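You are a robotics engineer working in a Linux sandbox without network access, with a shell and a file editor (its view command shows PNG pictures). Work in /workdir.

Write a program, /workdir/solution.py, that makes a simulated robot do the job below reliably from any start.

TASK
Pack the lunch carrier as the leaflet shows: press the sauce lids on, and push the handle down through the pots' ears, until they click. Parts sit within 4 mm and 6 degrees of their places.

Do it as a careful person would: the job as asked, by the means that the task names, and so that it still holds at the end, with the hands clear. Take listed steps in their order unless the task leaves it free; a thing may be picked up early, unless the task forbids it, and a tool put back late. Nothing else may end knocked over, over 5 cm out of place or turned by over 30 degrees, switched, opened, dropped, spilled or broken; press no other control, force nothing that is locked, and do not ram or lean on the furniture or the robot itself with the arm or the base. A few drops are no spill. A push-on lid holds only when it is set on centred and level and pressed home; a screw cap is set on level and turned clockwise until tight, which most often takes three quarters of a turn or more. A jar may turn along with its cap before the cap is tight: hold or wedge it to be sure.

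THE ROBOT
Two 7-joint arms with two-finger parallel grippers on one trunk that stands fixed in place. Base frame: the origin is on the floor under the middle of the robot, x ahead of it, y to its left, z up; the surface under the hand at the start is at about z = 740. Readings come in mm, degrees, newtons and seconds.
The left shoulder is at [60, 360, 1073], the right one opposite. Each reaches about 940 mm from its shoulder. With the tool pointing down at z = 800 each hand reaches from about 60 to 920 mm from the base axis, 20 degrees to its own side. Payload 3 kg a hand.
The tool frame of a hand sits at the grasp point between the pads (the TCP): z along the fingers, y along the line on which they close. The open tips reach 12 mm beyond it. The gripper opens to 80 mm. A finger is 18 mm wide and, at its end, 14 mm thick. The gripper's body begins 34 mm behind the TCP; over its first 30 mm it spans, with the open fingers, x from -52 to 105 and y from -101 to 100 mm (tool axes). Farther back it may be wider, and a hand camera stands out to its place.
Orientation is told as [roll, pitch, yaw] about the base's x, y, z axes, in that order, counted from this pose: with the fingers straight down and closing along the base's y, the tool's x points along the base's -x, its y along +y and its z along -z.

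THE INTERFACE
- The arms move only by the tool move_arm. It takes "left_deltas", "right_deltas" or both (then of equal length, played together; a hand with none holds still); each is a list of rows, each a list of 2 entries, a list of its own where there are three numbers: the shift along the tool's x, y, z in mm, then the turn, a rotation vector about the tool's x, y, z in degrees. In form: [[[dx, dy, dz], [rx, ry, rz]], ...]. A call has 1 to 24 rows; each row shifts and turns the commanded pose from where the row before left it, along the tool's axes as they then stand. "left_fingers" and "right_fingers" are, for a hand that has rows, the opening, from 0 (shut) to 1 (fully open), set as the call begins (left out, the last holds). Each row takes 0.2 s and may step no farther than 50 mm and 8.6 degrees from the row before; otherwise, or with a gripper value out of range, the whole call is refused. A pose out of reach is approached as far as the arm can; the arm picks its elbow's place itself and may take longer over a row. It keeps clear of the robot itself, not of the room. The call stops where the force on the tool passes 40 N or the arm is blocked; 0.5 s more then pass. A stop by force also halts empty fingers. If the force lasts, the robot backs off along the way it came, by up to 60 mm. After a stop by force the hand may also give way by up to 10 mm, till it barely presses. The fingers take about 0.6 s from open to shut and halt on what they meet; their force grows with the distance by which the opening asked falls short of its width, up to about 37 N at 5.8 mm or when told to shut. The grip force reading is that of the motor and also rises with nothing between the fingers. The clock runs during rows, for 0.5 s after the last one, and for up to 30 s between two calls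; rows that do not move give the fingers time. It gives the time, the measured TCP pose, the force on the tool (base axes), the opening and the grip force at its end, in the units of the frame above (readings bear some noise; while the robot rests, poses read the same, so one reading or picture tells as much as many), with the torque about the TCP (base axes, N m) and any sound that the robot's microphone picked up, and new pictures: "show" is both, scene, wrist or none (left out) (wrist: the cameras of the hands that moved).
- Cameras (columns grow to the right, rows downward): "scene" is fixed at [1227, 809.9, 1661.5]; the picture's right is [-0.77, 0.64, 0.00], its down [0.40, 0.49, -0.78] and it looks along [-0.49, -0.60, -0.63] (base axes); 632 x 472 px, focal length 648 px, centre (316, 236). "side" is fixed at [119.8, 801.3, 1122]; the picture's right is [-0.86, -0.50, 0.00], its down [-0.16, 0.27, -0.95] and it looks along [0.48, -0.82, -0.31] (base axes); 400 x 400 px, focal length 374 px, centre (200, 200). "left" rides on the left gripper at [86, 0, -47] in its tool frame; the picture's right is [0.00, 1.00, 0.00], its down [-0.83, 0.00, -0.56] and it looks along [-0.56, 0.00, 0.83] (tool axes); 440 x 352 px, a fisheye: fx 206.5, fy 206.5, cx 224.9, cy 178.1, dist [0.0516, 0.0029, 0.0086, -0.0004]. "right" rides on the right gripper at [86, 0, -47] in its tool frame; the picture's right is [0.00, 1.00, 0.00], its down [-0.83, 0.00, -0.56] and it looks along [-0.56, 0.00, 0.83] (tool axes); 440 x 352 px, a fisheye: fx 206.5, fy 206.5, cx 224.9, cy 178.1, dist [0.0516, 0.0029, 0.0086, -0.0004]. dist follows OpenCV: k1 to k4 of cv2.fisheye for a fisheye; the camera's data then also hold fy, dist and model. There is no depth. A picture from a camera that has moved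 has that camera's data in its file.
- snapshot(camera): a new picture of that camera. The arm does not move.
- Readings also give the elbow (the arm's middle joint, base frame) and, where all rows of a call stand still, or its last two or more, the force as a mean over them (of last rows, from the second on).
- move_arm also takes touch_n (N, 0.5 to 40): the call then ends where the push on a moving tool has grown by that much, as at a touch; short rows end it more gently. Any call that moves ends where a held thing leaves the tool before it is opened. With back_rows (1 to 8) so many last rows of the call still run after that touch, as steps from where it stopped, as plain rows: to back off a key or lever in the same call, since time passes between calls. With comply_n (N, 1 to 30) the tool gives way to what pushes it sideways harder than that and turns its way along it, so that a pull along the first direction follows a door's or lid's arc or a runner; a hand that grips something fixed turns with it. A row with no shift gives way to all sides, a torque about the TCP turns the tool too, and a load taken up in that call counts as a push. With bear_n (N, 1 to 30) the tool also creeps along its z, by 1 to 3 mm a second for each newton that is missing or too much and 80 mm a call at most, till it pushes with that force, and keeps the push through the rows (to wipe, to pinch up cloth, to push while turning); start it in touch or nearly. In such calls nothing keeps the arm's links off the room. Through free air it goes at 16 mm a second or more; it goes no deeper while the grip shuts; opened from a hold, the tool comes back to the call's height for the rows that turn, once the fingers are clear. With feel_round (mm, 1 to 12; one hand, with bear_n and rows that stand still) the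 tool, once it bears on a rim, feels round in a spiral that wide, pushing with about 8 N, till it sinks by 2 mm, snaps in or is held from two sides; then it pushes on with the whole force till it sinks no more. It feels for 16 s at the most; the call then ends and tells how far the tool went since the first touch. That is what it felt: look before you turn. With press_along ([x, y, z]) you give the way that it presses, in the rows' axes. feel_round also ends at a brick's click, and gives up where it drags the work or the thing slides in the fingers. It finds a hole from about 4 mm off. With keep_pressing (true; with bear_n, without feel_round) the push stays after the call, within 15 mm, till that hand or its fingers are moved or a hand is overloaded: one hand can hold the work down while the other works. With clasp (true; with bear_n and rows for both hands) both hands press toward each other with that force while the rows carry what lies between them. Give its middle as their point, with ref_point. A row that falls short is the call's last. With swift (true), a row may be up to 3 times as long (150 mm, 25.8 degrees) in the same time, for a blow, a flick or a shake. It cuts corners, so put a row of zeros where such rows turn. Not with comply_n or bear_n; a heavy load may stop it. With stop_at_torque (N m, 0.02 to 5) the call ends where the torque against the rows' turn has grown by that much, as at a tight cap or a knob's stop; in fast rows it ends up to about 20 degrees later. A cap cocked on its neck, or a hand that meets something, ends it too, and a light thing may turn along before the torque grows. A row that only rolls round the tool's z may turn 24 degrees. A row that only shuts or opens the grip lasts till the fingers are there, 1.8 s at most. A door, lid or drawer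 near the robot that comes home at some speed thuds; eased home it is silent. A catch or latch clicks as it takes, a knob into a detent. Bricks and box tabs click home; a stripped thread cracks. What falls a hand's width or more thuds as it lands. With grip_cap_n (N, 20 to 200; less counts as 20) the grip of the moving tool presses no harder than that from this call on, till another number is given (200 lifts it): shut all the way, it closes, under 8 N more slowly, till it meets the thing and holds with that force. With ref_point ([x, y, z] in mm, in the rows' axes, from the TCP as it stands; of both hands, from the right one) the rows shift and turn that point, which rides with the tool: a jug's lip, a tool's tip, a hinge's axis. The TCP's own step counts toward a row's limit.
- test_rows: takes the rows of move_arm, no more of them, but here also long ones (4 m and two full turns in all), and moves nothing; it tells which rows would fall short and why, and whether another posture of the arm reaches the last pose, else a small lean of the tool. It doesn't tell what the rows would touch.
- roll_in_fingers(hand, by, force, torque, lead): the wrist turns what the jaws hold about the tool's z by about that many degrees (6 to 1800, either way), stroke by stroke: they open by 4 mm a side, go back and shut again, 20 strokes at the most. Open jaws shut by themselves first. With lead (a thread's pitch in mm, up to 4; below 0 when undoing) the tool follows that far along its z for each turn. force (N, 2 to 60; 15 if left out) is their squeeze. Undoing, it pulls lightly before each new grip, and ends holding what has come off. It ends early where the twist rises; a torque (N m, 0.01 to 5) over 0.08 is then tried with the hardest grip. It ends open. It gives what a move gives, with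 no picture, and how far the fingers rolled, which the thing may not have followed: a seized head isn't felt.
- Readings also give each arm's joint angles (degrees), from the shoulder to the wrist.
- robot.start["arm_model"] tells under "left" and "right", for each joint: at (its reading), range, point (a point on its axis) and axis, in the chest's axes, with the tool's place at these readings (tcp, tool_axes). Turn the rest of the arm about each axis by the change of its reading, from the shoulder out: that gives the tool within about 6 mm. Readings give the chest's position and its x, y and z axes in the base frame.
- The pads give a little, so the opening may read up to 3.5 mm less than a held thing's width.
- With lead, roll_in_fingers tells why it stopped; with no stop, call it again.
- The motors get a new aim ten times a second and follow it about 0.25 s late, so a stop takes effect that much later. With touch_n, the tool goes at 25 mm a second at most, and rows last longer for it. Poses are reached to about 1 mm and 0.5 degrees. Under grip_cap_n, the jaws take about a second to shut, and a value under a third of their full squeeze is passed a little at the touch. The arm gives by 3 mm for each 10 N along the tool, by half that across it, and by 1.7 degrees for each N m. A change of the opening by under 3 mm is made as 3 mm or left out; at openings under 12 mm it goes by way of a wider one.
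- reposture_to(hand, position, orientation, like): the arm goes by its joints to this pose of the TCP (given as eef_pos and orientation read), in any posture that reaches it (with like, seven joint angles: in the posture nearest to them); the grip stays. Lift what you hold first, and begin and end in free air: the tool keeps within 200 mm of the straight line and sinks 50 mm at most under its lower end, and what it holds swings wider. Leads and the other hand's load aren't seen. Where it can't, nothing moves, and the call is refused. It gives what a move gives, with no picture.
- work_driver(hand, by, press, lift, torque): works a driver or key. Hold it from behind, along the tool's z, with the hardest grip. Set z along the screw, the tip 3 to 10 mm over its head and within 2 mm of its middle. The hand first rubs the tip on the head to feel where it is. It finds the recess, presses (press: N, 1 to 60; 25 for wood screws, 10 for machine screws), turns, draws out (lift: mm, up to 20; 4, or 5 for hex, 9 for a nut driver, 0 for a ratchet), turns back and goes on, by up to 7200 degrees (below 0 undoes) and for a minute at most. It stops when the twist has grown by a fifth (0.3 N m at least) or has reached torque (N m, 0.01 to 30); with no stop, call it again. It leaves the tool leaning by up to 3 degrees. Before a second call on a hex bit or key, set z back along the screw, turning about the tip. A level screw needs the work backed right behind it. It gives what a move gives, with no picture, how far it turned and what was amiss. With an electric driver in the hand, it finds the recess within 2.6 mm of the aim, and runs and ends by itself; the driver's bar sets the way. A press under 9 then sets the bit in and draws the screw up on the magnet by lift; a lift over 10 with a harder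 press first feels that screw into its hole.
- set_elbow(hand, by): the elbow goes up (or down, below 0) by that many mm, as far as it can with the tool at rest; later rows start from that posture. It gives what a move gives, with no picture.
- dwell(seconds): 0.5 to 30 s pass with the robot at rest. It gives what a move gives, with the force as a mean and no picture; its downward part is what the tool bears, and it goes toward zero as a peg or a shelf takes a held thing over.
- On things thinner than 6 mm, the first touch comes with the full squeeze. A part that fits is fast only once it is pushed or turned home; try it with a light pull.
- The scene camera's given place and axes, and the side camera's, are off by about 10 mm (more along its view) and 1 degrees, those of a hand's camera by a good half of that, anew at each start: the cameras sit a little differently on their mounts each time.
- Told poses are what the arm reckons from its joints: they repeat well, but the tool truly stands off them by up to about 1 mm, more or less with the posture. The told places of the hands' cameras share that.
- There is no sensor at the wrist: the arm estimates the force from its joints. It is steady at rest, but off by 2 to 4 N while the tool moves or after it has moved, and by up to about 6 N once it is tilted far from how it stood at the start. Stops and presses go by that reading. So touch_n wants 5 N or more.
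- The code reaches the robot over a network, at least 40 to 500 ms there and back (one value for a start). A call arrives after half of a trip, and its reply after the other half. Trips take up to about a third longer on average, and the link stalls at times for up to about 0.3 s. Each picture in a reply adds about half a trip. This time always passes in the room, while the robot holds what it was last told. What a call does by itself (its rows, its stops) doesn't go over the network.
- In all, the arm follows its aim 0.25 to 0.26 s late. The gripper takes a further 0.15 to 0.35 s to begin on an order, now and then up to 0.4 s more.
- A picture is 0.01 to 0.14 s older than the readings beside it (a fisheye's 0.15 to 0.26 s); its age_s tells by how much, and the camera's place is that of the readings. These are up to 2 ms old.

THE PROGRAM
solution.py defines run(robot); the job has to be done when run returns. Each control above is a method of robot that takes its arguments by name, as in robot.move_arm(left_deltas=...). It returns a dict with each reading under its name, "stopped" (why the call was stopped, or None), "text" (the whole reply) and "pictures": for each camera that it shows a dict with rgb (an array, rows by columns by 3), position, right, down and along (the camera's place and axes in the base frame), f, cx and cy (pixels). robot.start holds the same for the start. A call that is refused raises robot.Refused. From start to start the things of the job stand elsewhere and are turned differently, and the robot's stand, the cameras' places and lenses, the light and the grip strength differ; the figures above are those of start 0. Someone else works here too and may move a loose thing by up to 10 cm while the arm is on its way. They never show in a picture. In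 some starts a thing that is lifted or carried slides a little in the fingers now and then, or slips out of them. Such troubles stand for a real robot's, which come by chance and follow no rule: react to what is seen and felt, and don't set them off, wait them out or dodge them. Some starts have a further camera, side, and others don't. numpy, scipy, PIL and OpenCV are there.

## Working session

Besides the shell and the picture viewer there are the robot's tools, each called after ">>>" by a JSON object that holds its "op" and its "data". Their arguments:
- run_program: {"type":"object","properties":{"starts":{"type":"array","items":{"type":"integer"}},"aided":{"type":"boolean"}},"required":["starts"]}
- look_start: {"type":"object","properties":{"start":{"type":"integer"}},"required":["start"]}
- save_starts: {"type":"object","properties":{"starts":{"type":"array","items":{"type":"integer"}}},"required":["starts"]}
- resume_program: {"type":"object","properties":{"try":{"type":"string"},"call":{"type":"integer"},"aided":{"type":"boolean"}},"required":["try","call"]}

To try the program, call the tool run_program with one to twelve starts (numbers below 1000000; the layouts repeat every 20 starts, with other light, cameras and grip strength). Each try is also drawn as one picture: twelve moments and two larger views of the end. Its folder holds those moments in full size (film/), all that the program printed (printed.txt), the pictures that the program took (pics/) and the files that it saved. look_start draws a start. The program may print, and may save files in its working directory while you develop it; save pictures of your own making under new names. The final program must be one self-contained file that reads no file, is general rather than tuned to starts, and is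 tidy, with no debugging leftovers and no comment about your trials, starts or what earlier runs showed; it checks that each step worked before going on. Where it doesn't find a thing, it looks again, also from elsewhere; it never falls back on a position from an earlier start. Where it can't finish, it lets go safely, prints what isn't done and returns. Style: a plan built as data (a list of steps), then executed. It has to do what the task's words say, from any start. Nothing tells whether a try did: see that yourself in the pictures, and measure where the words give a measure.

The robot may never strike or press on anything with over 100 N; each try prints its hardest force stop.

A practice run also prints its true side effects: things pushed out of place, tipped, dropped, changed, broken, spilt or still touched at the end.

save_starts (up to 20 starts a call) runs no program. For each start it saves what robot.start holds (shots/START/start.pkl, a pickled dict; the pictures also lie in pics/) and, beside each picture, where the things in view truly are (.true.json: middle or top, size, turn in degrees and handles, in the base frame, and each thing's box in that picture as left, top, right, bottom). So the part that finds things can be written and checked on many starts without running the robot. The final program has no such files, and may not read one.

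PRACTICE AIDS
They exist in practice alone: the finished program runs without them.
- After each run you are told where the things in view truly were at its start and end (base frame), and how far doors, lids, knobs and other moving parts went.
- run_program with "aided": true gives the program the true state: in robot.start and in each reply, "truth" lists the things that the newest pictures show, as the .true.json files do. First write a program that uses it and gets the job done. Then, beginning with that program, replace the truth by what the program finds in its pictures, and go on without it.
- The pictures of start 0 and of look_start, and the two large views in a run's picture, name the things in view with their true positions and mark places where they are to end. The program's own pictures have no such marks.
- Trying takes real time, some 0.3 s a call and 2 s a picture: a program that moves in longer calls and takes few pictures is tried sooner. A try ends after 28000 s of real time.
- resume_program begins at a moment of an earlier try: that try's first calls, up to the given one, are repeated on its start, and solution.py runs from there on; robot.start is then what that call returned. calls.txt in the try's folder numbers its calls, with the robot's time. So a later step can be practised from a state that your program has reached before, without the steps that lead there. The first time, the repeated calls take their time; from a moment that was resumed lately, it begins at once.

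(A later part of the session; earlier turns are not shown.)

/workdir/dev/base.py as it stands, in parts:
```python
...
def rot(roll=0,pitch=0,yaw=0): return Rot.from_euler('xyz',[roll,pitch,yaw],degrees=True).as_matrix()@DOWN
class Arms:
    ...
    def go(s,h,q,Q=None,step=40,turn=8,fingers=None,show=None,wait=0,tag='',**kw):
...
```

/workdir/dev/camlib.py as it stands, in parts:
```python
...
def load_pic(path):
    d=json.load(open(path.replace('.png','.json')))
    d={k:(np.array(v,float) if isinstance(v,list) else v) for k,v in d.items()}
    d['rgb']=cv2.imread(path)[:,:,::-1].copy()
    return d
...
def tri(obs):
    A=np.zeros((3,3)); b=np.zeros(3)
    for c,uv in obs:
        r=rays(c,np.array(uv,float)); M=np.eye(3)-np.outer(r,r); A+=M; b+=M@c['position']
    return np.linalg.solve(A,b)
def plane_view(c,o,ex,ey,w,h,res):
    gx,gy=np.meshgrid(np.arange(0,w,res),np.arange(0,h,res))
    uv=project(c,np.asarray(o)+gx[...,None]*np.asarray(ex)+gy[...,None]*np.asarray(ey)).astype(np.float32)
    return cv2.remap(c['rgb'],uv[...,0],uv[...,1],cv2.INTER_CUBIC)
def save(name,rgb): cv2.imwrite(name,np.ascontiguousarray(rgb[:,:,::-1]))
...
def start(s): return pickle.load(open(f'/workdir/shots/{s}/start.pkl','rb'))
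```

```bash
cd /workdir; ls runs/003_start0 runs/003_start0/pics; head -50 runs/003_start0/printed.txt | cut -c1-600; head -5 runs/003_start0/calls.txt | cut -c1-300
```

```text
runs/003_start0:
calls.txt
film
film.png
pics
printed.txt
solution.py

runs/003_start0/pics:
000_left.json
000_left.png
000_right.json
000_right.png
000_scene.json
000_scene.png
000_side.json
000_side.png
002_right.json
002_right.png
003_right.json
003_right.png
005_right.json
005_right.png
006_right.json
006_right.png
007_right.json
007_right.png
008_right.json
008_right.png
010_right.json
010_right.png
011_right.json
011_right.png
012_right.json
012_right.png
013_right.json
013_right.png
015_right.json
015_right.png
016_right.json
016_right.png
019_right.json
019_right.png
020_right.json
020_right.png
021_right.json
021_right.png
023_right.json
023_right.png
024_right.json
024_right.png
025_right.json
025_right.png
028_left.json
028_left.png
029_left.json
029_left.png
031_left.json
031_left.png
032_left.json
032_left.png
033_left.json
033_left.png
['Refused', '_answer', '_n', 'start']
 left t 1.7 aim [ 500.  450. 1050.] at [500.1, 450.5, 1050.7] [-0.1, -0.1, -0.1] F [0.1, -0.3, 0.6] T [0.17, 0.02, -0.06] gap 79.9 0.0 J [-4.1, -15.7, -7.3, 138.9, -2.2, 56.7, -10.0] None {}
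 right t 4.5 aim [ 966.  -133.2 1026. ] at [883.6, -150.9, 1027.9] [0.2, -16.3, 9.4] F [1.1, 0.4, 0.3] T [-0.25, -0.05, -0.17] gap 79.9 0.0 J [13.7, 67.4, 3.5, 22.5, -4.6, 73.9, 5.8] None {}
 right t 5.8 aim [ 946.4  -40.3 1026. ] at [883.9, -149.1, 1028.3] [0.2, -16.5, 9.4] F [-0.2, 1.7, 1.6] T [-0.31, -0.06, -0.17] gap 79.9 0.1 J [13.8, 66.9, 3.3, 23.5, -4.5, 73.2, 5.9] None {}
 right t 7.2 aim [ 927.7   47.7 1026. ] at [884.0, -143.9, 1028.1] [0.6, -16.8, 9.3] F [0.0, -0.5, 1.6] T [-0.12, -0.04, -0.09] gap 79.9 0.1 J [14.0, 65.8, 3.3, 25.6, -4.3, 71.9, 6.3] None {}
 right t 8.3 aim [ 908.1  140.6 1026. ] at [883.1, -138.5, 1027.8] [0.5, -17.0, 9.3] F [1.8, 0.4, 1.4] T [-0.19, 0.09, -0.1] gap 79.9 0.1 J [14.5, 64.4, 2.6, 28.2, -3.8, 70.5, 6.6] None {}
 right t 9.7 aim [852.3 128.8 944. ] at [877.4, -105.3, 1016.4] [0.4, -17.6, 9.9] F [1.8, -0.5, 0.6] T [-0.03, 0.08, -0.06] gap 79.9 0.1 J [17.2, 67.5, 2.1, 24.5, -4.1, 70.6, 8.5] None {}
 right t 11.0 aim [872.   35.9 944. ] at [874.8, -88.1, 1007.4] [0.4, -18.0, 9.9] F [0.7, 0.1, 1.0] T [0.03, -0.06, -0.14] gap 79.9 0.1 J [18.8, 66.5, 0.5, 27.6, -3.0, 68.0, 9.7] None {}
 right t 12.1 aim [890.6 -52.1 944. ] at [878.2, -77.1, 986.4] [0.3, -19.2, 10.7] F [1.2, 1.4, 2.0] T [-0.07, -0.06, -0.09] gap 79.9 0.1 J [19.5, 69.1, 0.2, 26.5, -3.1, 65.4, 9.7] None {}
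 right t 14.1 aim [ 910.3 -145.   944. ] at [908.1, -145.4, 944.0] [0.0, -21.1, 11.8] F [-1.1, -1.4, 0.2] T [-0.01, -0.23, -0.07] gap 79.9 0.2 J [14.7, 71.4, -1.2, 29.3, 0.2, 58.3, 2.6] None {}
 right t 15.8 aim [ 860.1 -155.7  870.2] at [862.0, -155.3, 869.7] [0.0, -21.0, 12.4] F [1.7, 0.0, 1.9] T [-0.1, 0.06, 0.08] gap 79.9 0.1 J [15.1, 56.1, -1.1, 68.3, 0.0, 34.6, 2.3] None {}
 right t 17.6 aim [840.4 -62.7 870.2] at [840.7, -63.1, 870.2] [0.0, -20.9, 11.8] F [0.5, -0.4, 1.3] T [-0.13, -0.02, -0.08] gap 79.9 0.2 J [23.2, 58.2, -3.1, 64.4, -1.7, 36.9, 11.4] None {}
 right t 19.4 aim [821.8  25.3 870.2] at [822.1, 25.4, 870.3] [0.0, -20.9, 11.8] F [1.9, -0.8, 1.3] T [-0.04, 0.08, 0.13] gap 79.9 0.2 J [29.9, 64.5, -4.3, 52.6, -3.0, 43.0, 18.7] None {}
 right t 21.1 aim [802.2 118.2 870.2] at [807.2, 88.2, 869.7] [0.0, -21.1, 12.3] F [1.2, 0.3, 0.7] T [-0.18, 0.04, 0.0] gap 79.9 0.0 J [33.6, 78.3, -5.3, 27.3, -2.8, 54.8, 22.3] None {}
t: 21.1
left_eef_pos: [500.3, 450.5, 1050.5]
left_orientation: [0.0, 0.0, 0.0]
left_force: [0.5, 0.7, 1.8]
left_torque: [0.02, 0.03, 0.03]
left_finger_gap: 79.9
left_grasp_force: 0.0
left_joint angles: [-4.1, -15.7, -7.2, 138.8, -2.3, 56.7, -9.8]
left_elbow: [53.0, 370.0, 1399.3]
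right_eef_pos: [807.2, 88.2, 869.7]
right_orientation: [0.0, -21.1, 12.3]
right_force: [1.2, 0.3, 0.7]
right_torque: [-0.18, 0.04, 0.0]
right_finger_gap: 79.9
right_grasp_force: 0.0
right_joint angles: [33.6, 78.3, -5.3, 27.3, -2.8, 54.8, 22.3]
right_elbow: [336.1, -185.9, 1057.0]
right hand out of reach, approached as far as the arm can: row 3 (row 3: the arm is stretched; short by 31.0 mm and 0.0 degrees)
right joints allow a turn about the tool's z of: [100.0, -230.0]
chest position: [-0.2, 0.0, 1072.8]
chest axes: [[1.0, 0.0001, 0.0], [-0.0001, 1.0, 0.0], [0.0, 0.0, 1.0]]
dict_keys(['stopped', 'text', 't', 'left_eef_pos', 'left_orientation', 'left_force', 'left_torque', 'left_finger_gap', 'left_grasp_force', 'left_joint angles', 'left_elbow', 'right_eef_pos', 'right_orientation', 'right_force', 'right_torque', 'right_finger_gap', 'right_grasp_force', 'right_joint angles', 'right_elbow', 'right hand out of reach, approached as far as the arm can', "right joints allow a turn about the tool's z of", 'chest position', 'chest axes', 'truth', 'pictures'])
 right t 24.8 aim [ 600. -100.  950.] at [600.8, -99.8, 949.3] [0.0, -0.1, -0.1] F [0.8, 0.6, 1.8] T [-0.18, 0.02, 0.0] gap 79.9 0.0 J [33.2, 17.1, -7.8, 114.9, 3.0, 48.1, 23.8] None {}
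 right t 27.4 aim [720. -50. 900.] at [719.1, -50.4, 900.6] [0.0, -0.1, -0.1] F [1.4, 0.2, 1.4] T [0.01, 0.09, 0.1] gap 79.9 0.0 J [29.9, 42.6, -6.2, 81.0, 5.0, 56.6, 22.6] None {}
 right t 29.0 aim [720. -50. 850.] at [720.1, -50.0, 849.6] [0.0, -0.1, -0.1] F [0.1, 0.3, 1.3] T [-0.1, 0.03, 0.13] gap 79.9 0.1 J [29.6, 47.2, -5.7, 80.8, 5.3, 52.1, 22.5] None {}
 right t 31.2 aim [ 600. -150.  850.] at [599.9, -150.2, 850.7] [0.0, -0.1, -0.1] F [1.9, 0.3, 0.8] T [-0.12, 0.09, 0.03] gap 79.9 0.0 J [29.9, 24.6, -8.5, 121.1, 6.1, 34.7, 17.2] None {}
 right t 33.9 aim [ 600. -390.  900.] at [601.1, -389.9, 899.8] [0.1, 0.4, 0.0] F [2.6, -0.5, 0.4] T [-0.05, 0.08, 0.05] gap 79.9 0.0 J [12.1, 14.2, -15.2, 128.5, 6.1, 38.3, -7.5] None {}
 right t 35.8 aim [ 700. -390.  850.] at [700.1, -389.6, 849.8] [-0.1, -0.1, 0.1] F [0.6, 0.7, 1.0] T [-0.13, 0.04, -0.01] gap 79.9 0.0 J [8.9, 33.4, -12.2, 106.6, 10.0, 41.0, -9.1] None {}
 right t 37.6 aim [ 620. -390.  820.] at [619.6, -390.0, 820.1] [-0.1, -0.2, 0.1] F [1.6, 0.9, 1.7] T [0.02, 0.05, 0.0] gap 79.9 0.1 J [11.0, 26.7, -13.3, 124.6, 11.8, 29.7, -11.3] None {}
 right t 39.5 aim [ 600. -390.  950.] at [600.8, -391.3, 950.1] [0.1, -0.1, 0.1] F [2.2, 0.8, 0.4] T [-0.07, 0.21, 0.02] gap 79.9 0.0 J [13.5, 8.4, -17.0, 127.6, 3.7, 44.3, -6.1] None {}
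 left t 41.7 aim [600. 300. 950.] at [599.9, 299.4, 949.5] [0.0, 0.0, 0.0] F [-1.3, 0.9, 1.2] T [-0.14, -0.12, 0.05] gap 79.9 0.0 J [4.4, 8.4, 2.0, 127.2, -0.5, 44.4, 6.7] None {}
 left t 44.0 aim [560. 125. 850.] at [560.1, 125.3, 850.4] [0.0, 0.0, 0.0] F [1.7, -0.8, 2.5] T [0.11, 0.22, 0.01] gap 79.9 0.1 J [17.7, 21.2, 7.2, 126.8, -4.9, 32.3, 28.6] None {}
 left t 45.6 aim [600. 125. 900.] at [599.4, 125.4, 900.4] [0.0, 0.0, 0.0] F [-1.9, 1.0, 0.7] T [-0.19, -0.22, -0.05] gap 79.9 0.0 J [16.4, 20.1, 7.3, 118.9, -3.8, 41.3, 26.0] None {}
 left t 47.8 aim [600. 300. 830.] at [600.3, 300.5, 829.8] [-0.1, 0.0, 0.0] F [0.5, 0.9, 1.5] T [-0.06, -0.07, 0.01] gap 79.9 0.1 J [3.3, 22.6, 2.8, 128.5, -2.2, 28.9, 7.8] None {}
 left t 49.8 aim [750. 350. 850.] at [750.1, 349.6, 849.7] [0.0, 0.1, 0.0] F [-0.1, 1.2, 0.9] T [-0.14, 0.0, 0.02] gap 79.9 0.1 J [-0.7, 40.2, 1.8, 93.3, -1.6, 46.6, 1.8] None {}
1 1.7 s move_arm
2 4.5 s move_arm
3 5.8 s move_arm
4 7.2 s move_arm
5 8.3 s move_arm
```

```bash
cd /workdir/dev; python3 -c "
from camlib import *
o=np.array([835,-18,740.]); ex=np.array([-0.207,0.978,0]); ey=np.array([0.978*0.57,0.207*0.57,0.82])
ims=[]
for n in (8,11,13,15):
    c=load_pic(f'../runs/003_start0/pics/{n:03d}_right.png')
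    ims.append(plane_view(c,o+230*ex+350*ey,-ex,-ey,460,370,0.5))
save('../v/leaf.png',np.vstack([np.hstack(ims[:2]),np.hstack(ims[2:])]))
"

```

```text
(no output)
```

View /workdir/v/leaf.png

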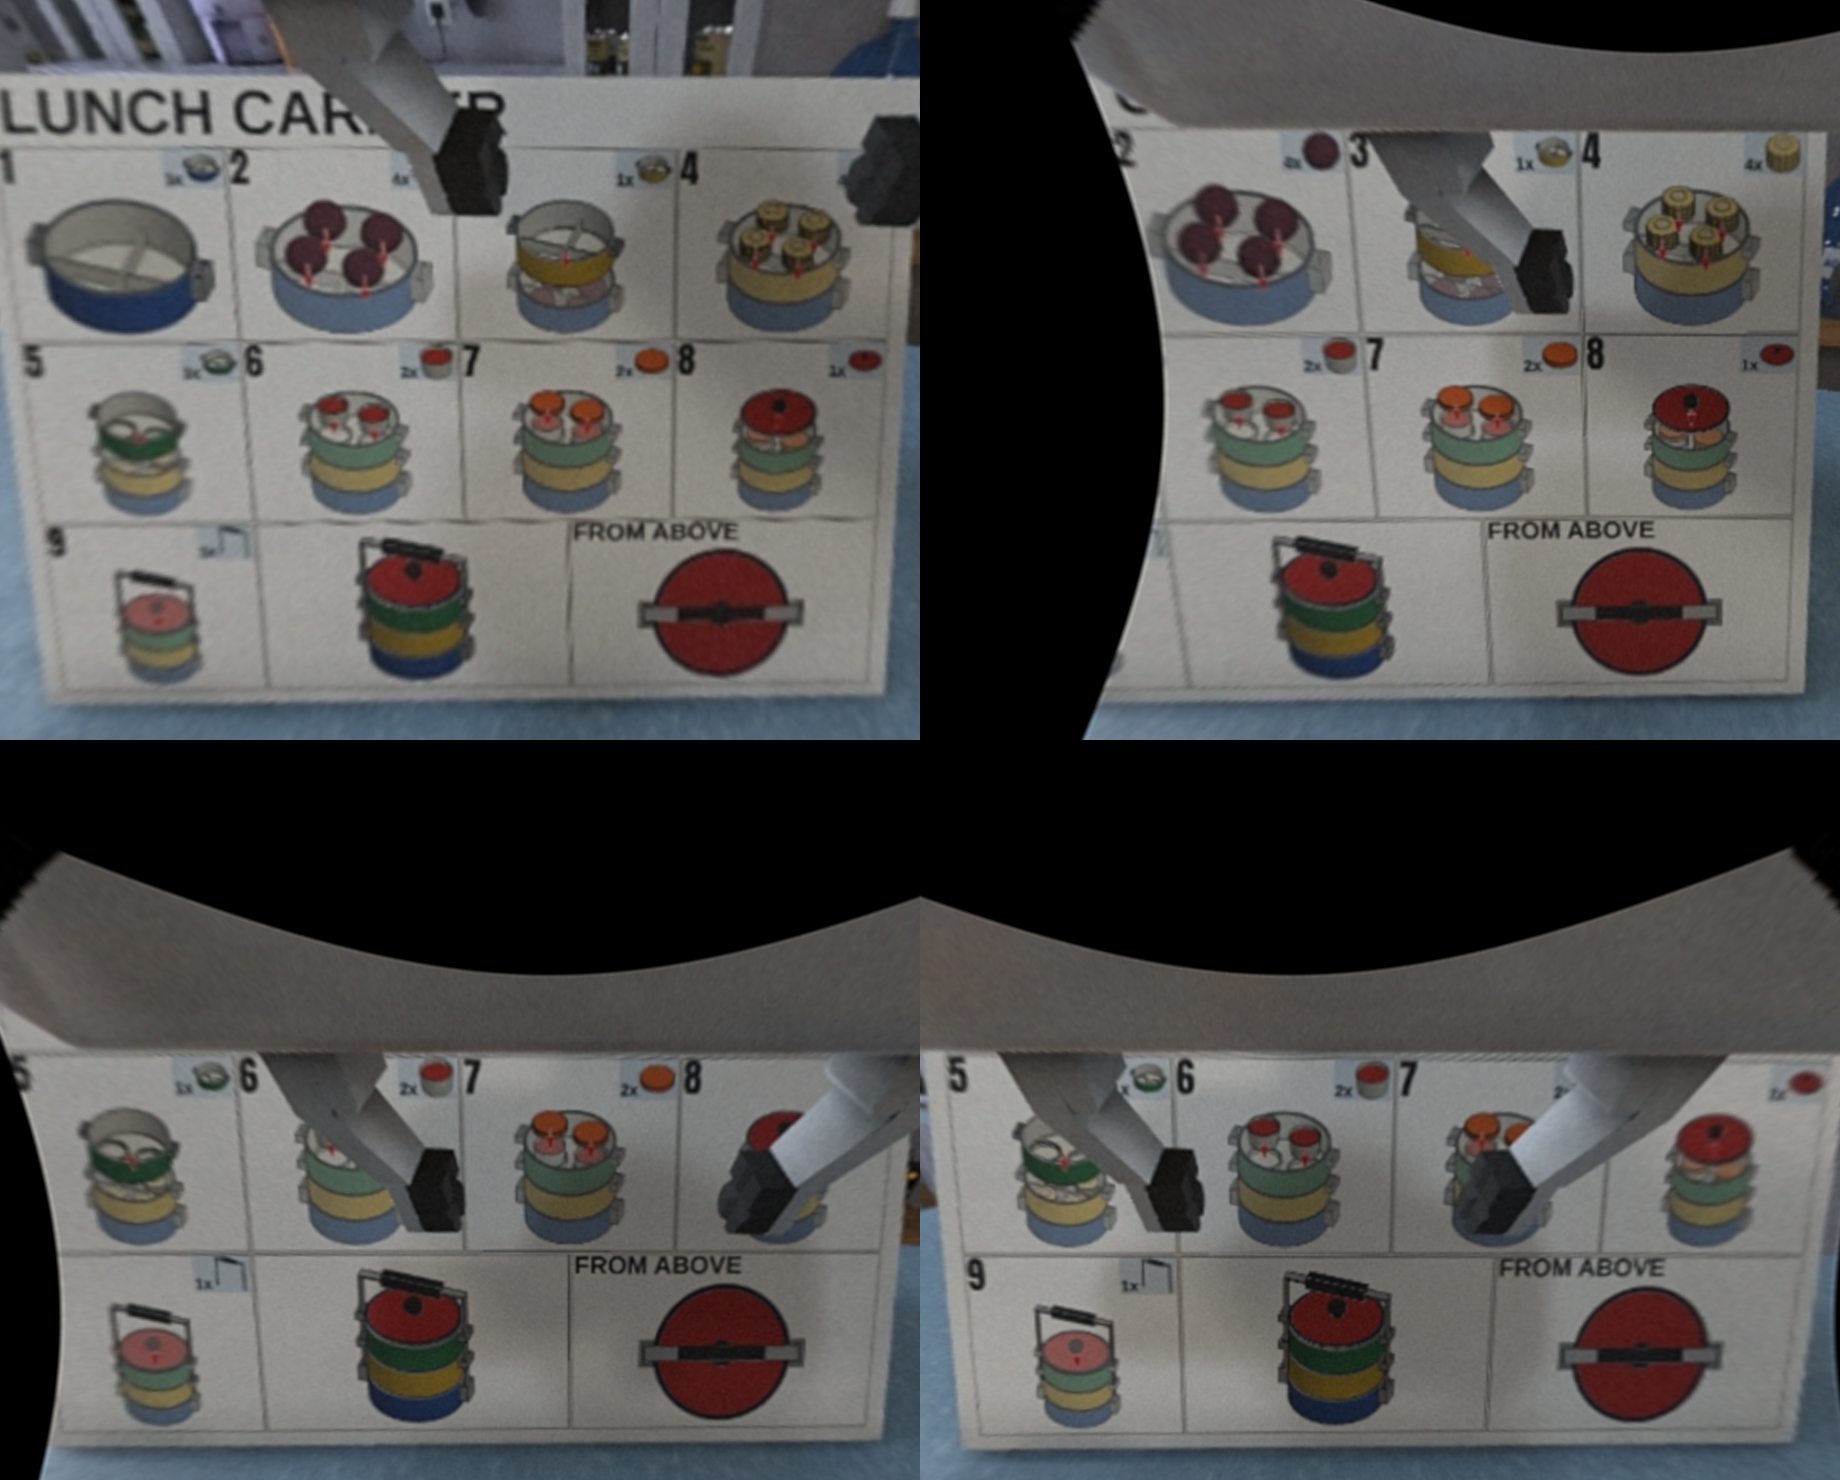

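```bash
cd /workdir/dev; cat > mont.py <<'EOF'
import sys,cv2,numpy as np,glob
# usage: mont.py out run cols scale n1 n2 ...
out,run,cols,sc=sys.argv[1],sys.argv[2],int(sys.argv[3]),float(sys.argv[4])
run=glob.glob(f'/workdir/runs/{run}*')[0]
ims=[]
for n in sys.argv[5:]:
    f=glob.glob(f'{run}/pics/{n.zfill(3) if n.isdigit() else n}*.png')[0]
    im=cv2.resize(cv2.imread(f),(int(440*sc),int(352*sc)),interpolation=cv2.INTER_CUBIC)
    cv2.putText(im,n,(5,20),0,.7,(0,255,255),2); ims.append(im)
while len(ims)%cols: ims.append(np.zeros_like(ims[0]))
cv2.imwrite(f'/workdir/v/{out}.png',np.vstack([np.hstack(ims[i:i+cols]) for i in range(0,len(ims),cols)]))
EOF
python3 mont.py a 003 2 2 20 21 23 25; python3 mont.py b 003 2 2 29 31 32 33
```

```text
(no output)
```

View /workdir/v/a.png

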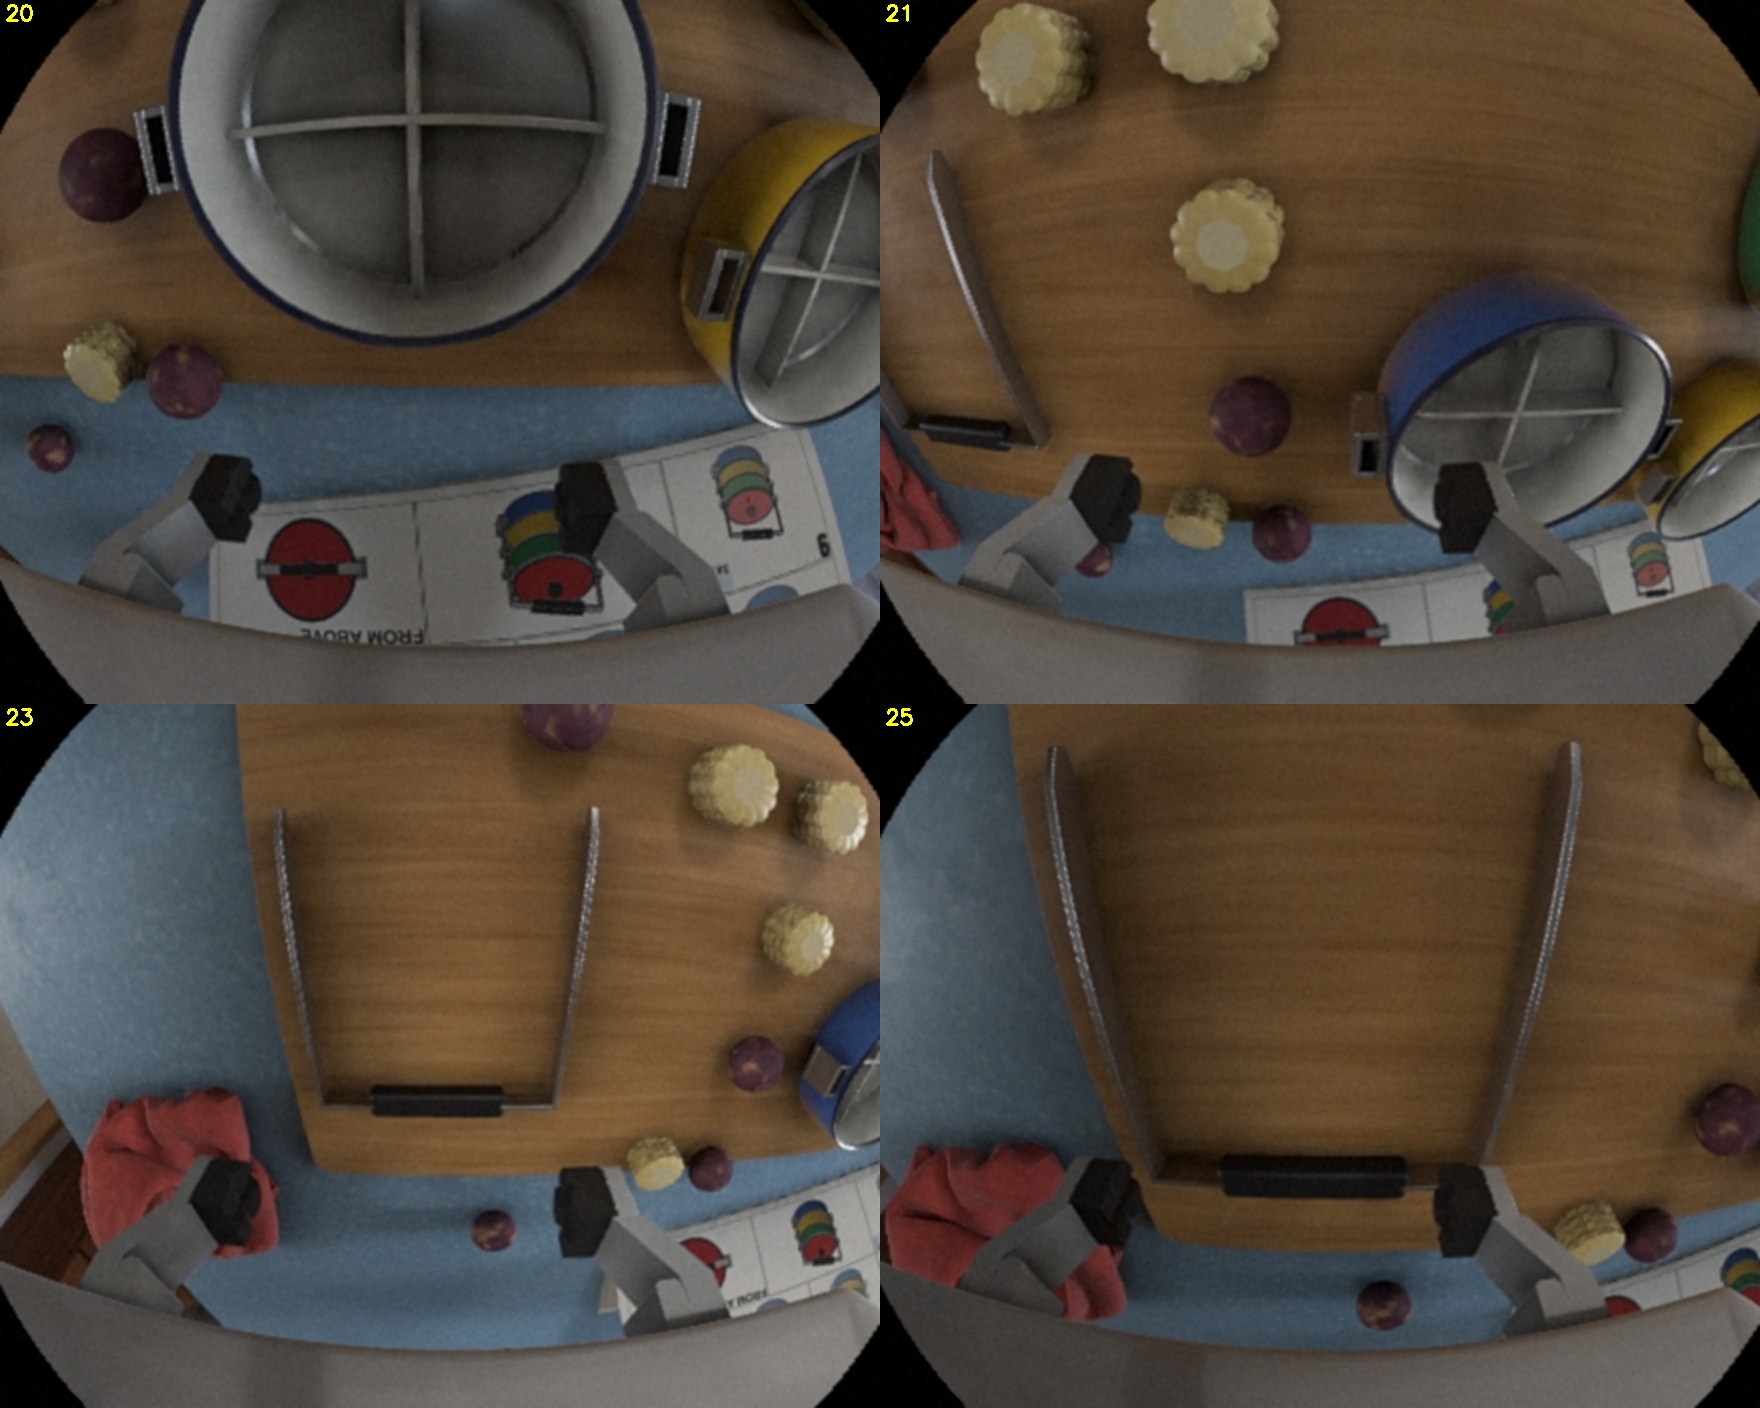

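View /workdir/v/b.png

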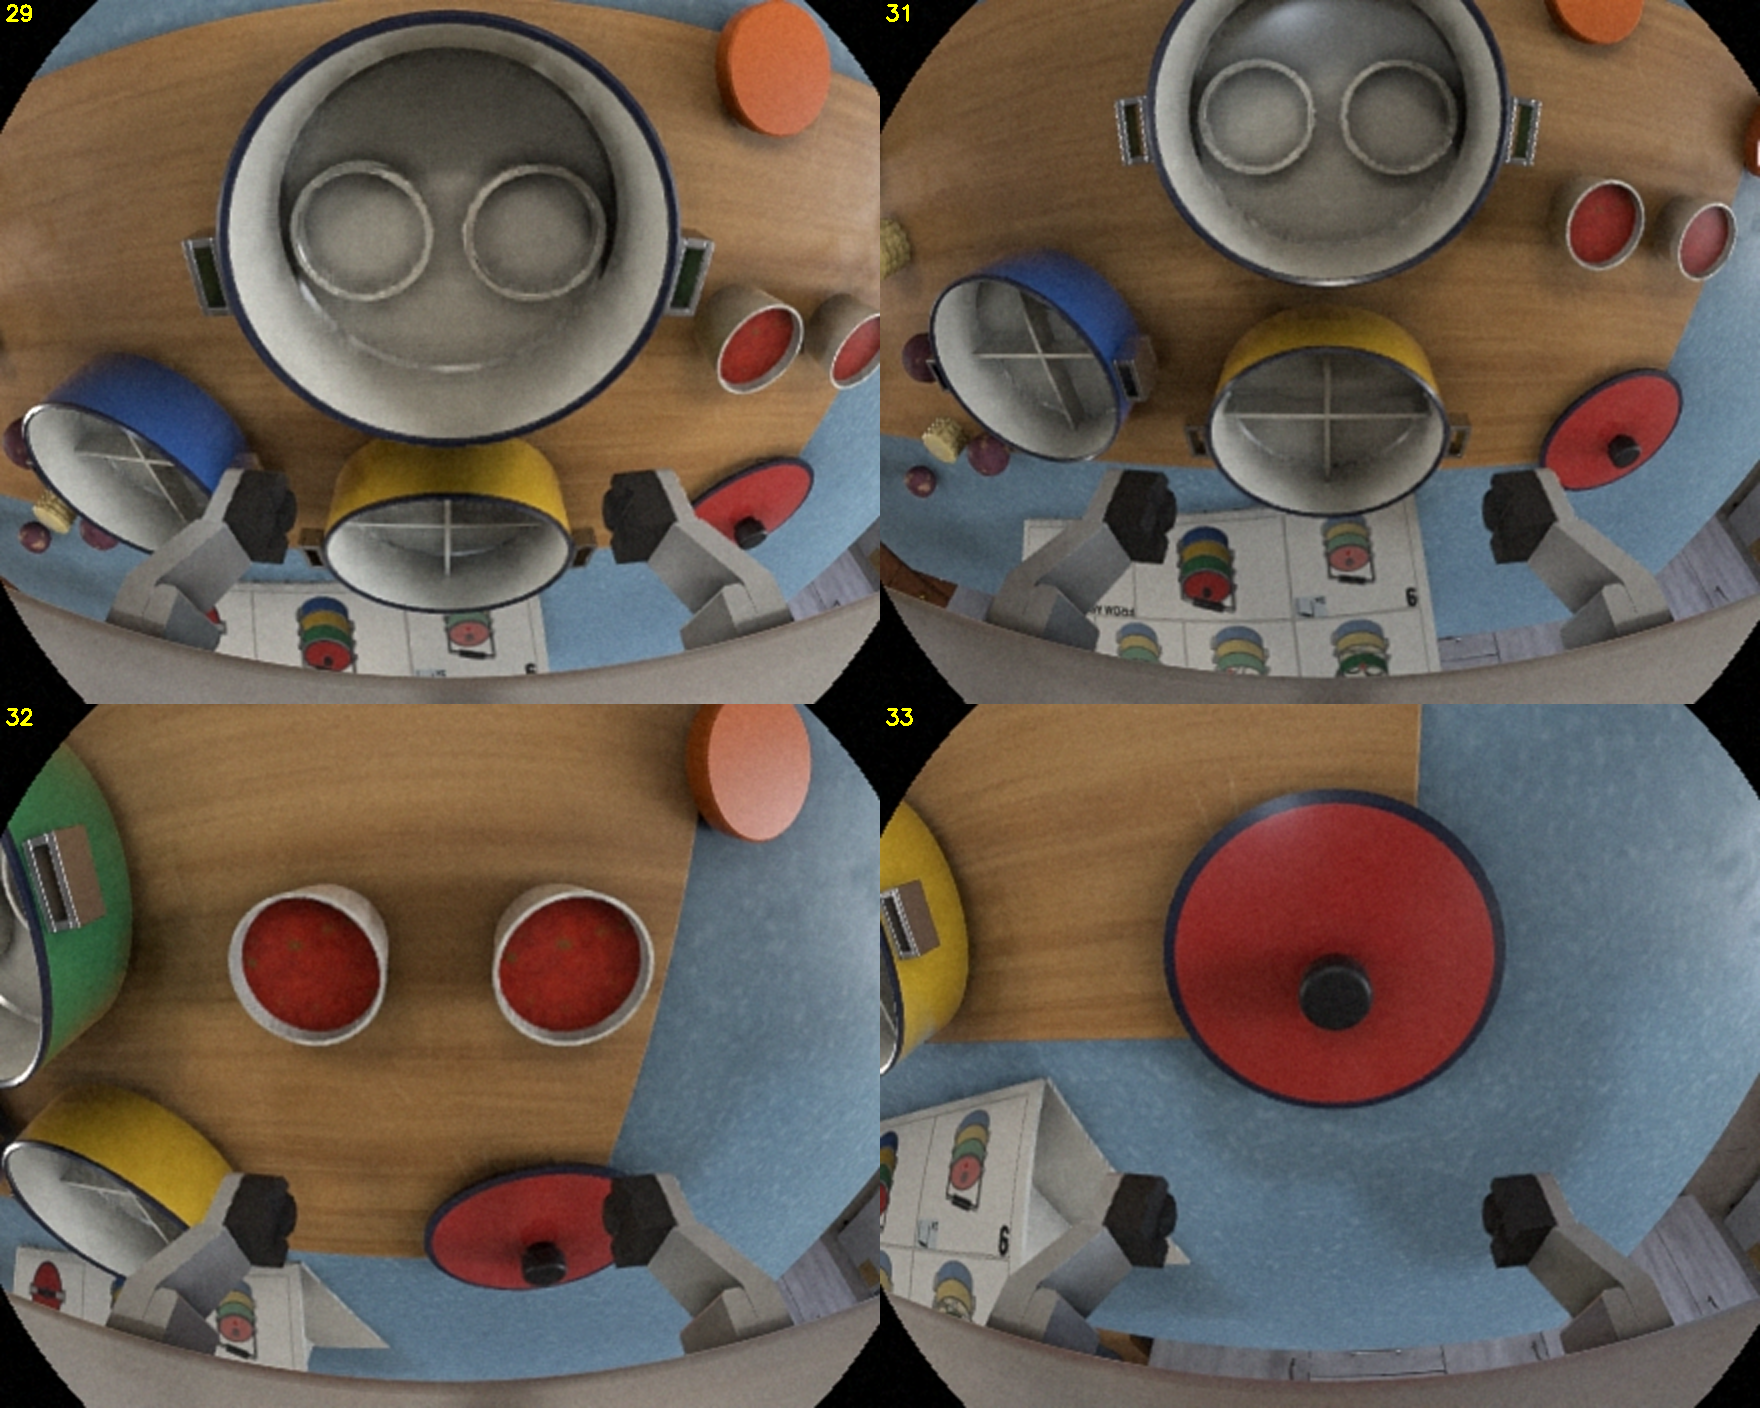

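```bash
cd /workdir/dev; cat >> camlib.py <<'EOF'
def top_view(c,cx,cy,z,w,h,res,grid=10):
    # picture right = +y, picture down = +x
    im=plane_view(c,[cx-h/2,cy-w/2,z],[0,1,0],[1,0,0],w,h,res).copy()
    if grid:
        for g in np.arange(-(w//2//grid)*grid,w/2+1,grid):
            for k in np.arange(-(h//2//grid)*grid,h/2+1,grid):
                cv2.circle(im,(int(round((g+w/2)/res)),int(round((k+h/2)/res))),2 if (g==0 or k==0) else 1,(0,255,255),-1)
    return im
EOF
python3 -c "
from camlib import *
P=lambda n,h: load_pic(f'../runs/003_start0/pics/{n:03d}_{h}.png')
a=top_view(P(20,'right'),640,-50,798,180,100,0.2)
b=top_view(P(29,'left'),522,125,798,180,140,0.2)
c=top_view(P(29,'left'),522,125,758,180,100,0.2)
d=top_view(P(25,'right'),595,-393,762,180,190,0.2)
e=top_view(P(32,'left'),560,297.5,776,180,60,0.2)
f=top_view(P(20,'right'),640,-50,768,180,90,0.2)
save('../v/a.png',np.hstack([np.vstack([a,b,c]),np.vstack([d,e,f])]))
# triangulation
print('divider centre',tri([(P(20,'right'),(413/2,122/2)),(P(21,'right'),((1521-880)/2,414/2))]))
print('ring',tri([(P(29,'left'),(362/2,232/2)),(P(31,'left'),((1256-880)/2,117/2))]))
print('ear',tri([(P(29,'left'),(185/2,242/2)),(P(31,'left'),((1115-880)/2,98/2))]))
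print('ear',tri([(P(20,'right'),(135/2,112/2)),(P(21,'right'),((1352-880)/2,432/2))]))
print('tip',tri([(P(25,'right'),((1574-880)/2,(742-704)/2)),(P(21,'right'),((935-880)/2,152/2)),(P(23,'right'),(594/2,(807-704)/2))]))
print('corner',tri([(P(25,'right'),((1160-880)/2,(1182-704)/2)),(P(23,'right'),(324/2,(1106-704)/2))]))
"

```

```text
divider centre [638.45160707 -60.71049996 762.55589063]
ring [517.00704431  93.55672205 753.49216324]
ear [503.67019547  48.09494448 793.73571445]
ear [ 624.84629856 -141.36538866  784.12036438]
tip [ 508.07041557 -322.87121763  746.35778786]
corner [ 681.45882395 -469.98565591  750.56721026]
```

View /workdir/v/a.png

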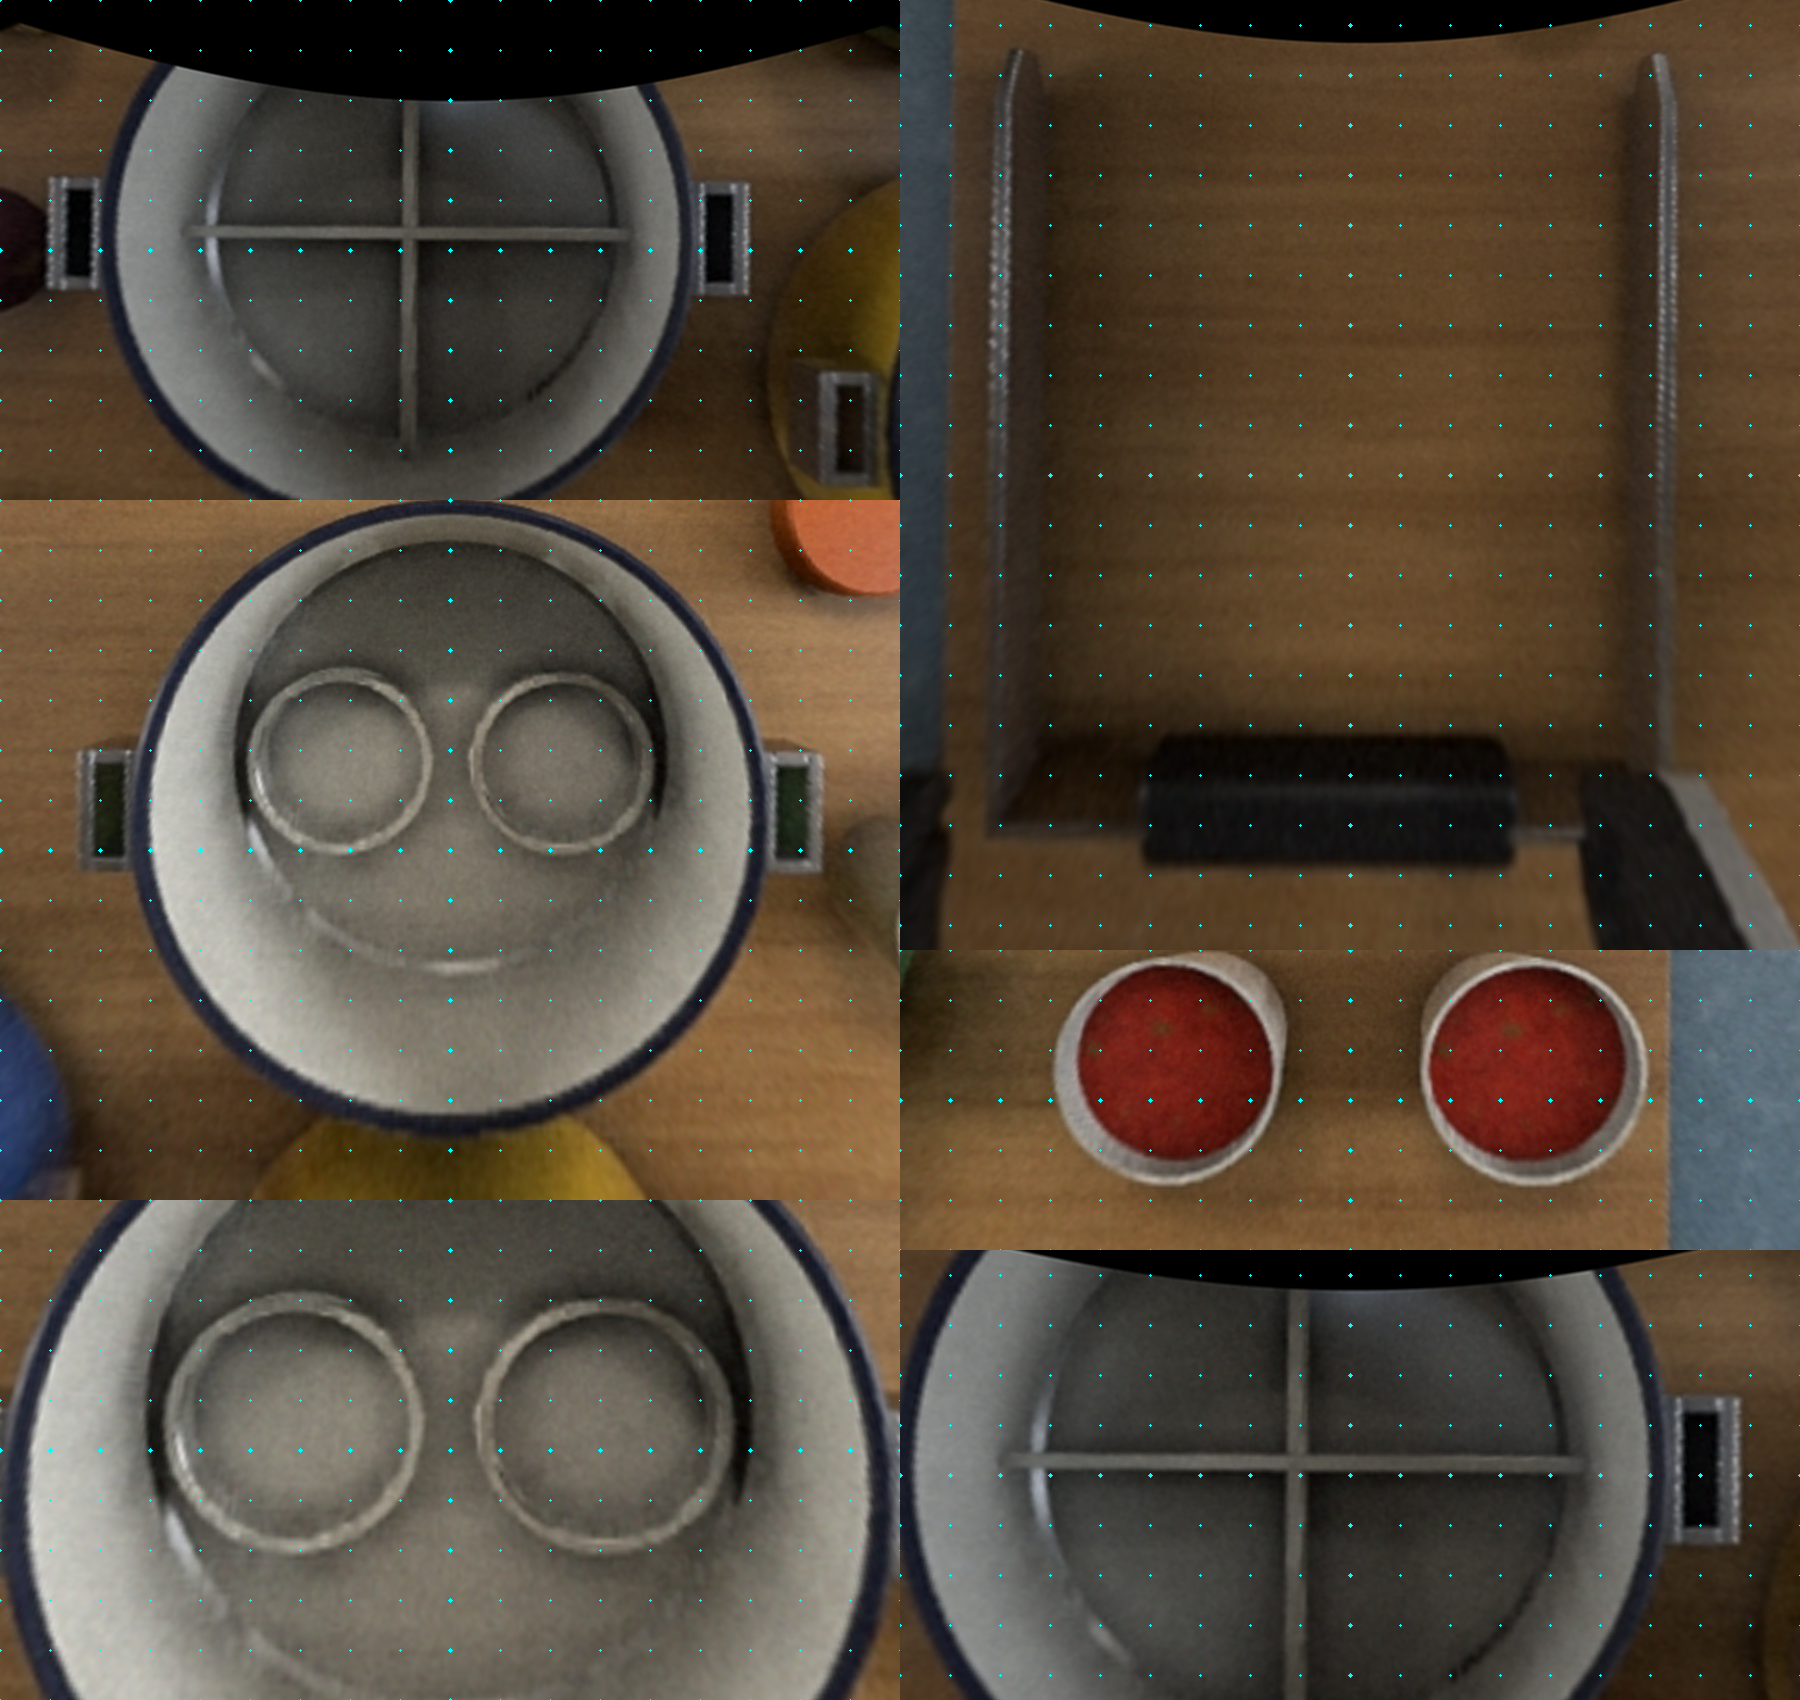

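```bash
cd /workdir; cat dev/base.py > solution.py; cat >> solution.py <<'EOF'
def run(robot):
    A=Arms(robot)
    T={t['name']:np.array(t['centre']) for t in robot.start['truth']} if isinstance(robot.start['truth'],list) else {t['name']:np.array(t['centre']) for t in robot.start['truth']['things']}
    c=(T['blue carrier pot']+T['yellow carrier pot']+T['green carrier pot'])/3; c[2]=798
    for h,sg in (('right',1),('left',-1)):
        o='left' if h=='right' else 'right'
        A.go(o,[480,480*sg,1050],rot())
        for yaw,pitch,roll,dx,dy,z in ((0,0,0,0,0,1000),(-50,0,0,0,-30,930),(60,0,0,0,-30,930),(130,0,0,-30,-30,930),(60,-25,0,-30,-60,930),(0,0,25,-30,-60,930),(0,-25,0,-60,0,930),(0,0,0,30,-100,900),(0,0,0,0,-330,1000)):
            Q=rot(roll*sg,pitch,yaw*sg)
            A.go(h,[c[0]+dx,c[1]+dy*sg,z],Q,show='wrist',wait=2)
    h='left'
    Z=[[[0,0,0],[0,0,0]]]
    for d in ([0,0,0],[0,0,0],[0.5,0,0],[0.5,0,0],[0.5,0,0],[-1,0,0],[0,1,0],[0,1,0],[0,-2,0],[0,0,1],[0,0,-1],[30,0,0],[0,0,0],[-30,0,0],[0,0,0]):
        r=robot.move_arm(left_deltas=[[d,[0,0,0]]]+Z*1)
        print(d,r['t'],r['left_eef_pos'],r['left_orientation'],r['left_force'])
    print(robot.start['truth'][:1] if isinstance(robot.start['truth'],list) else 0)
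EOF
```

```text
(no output)
```

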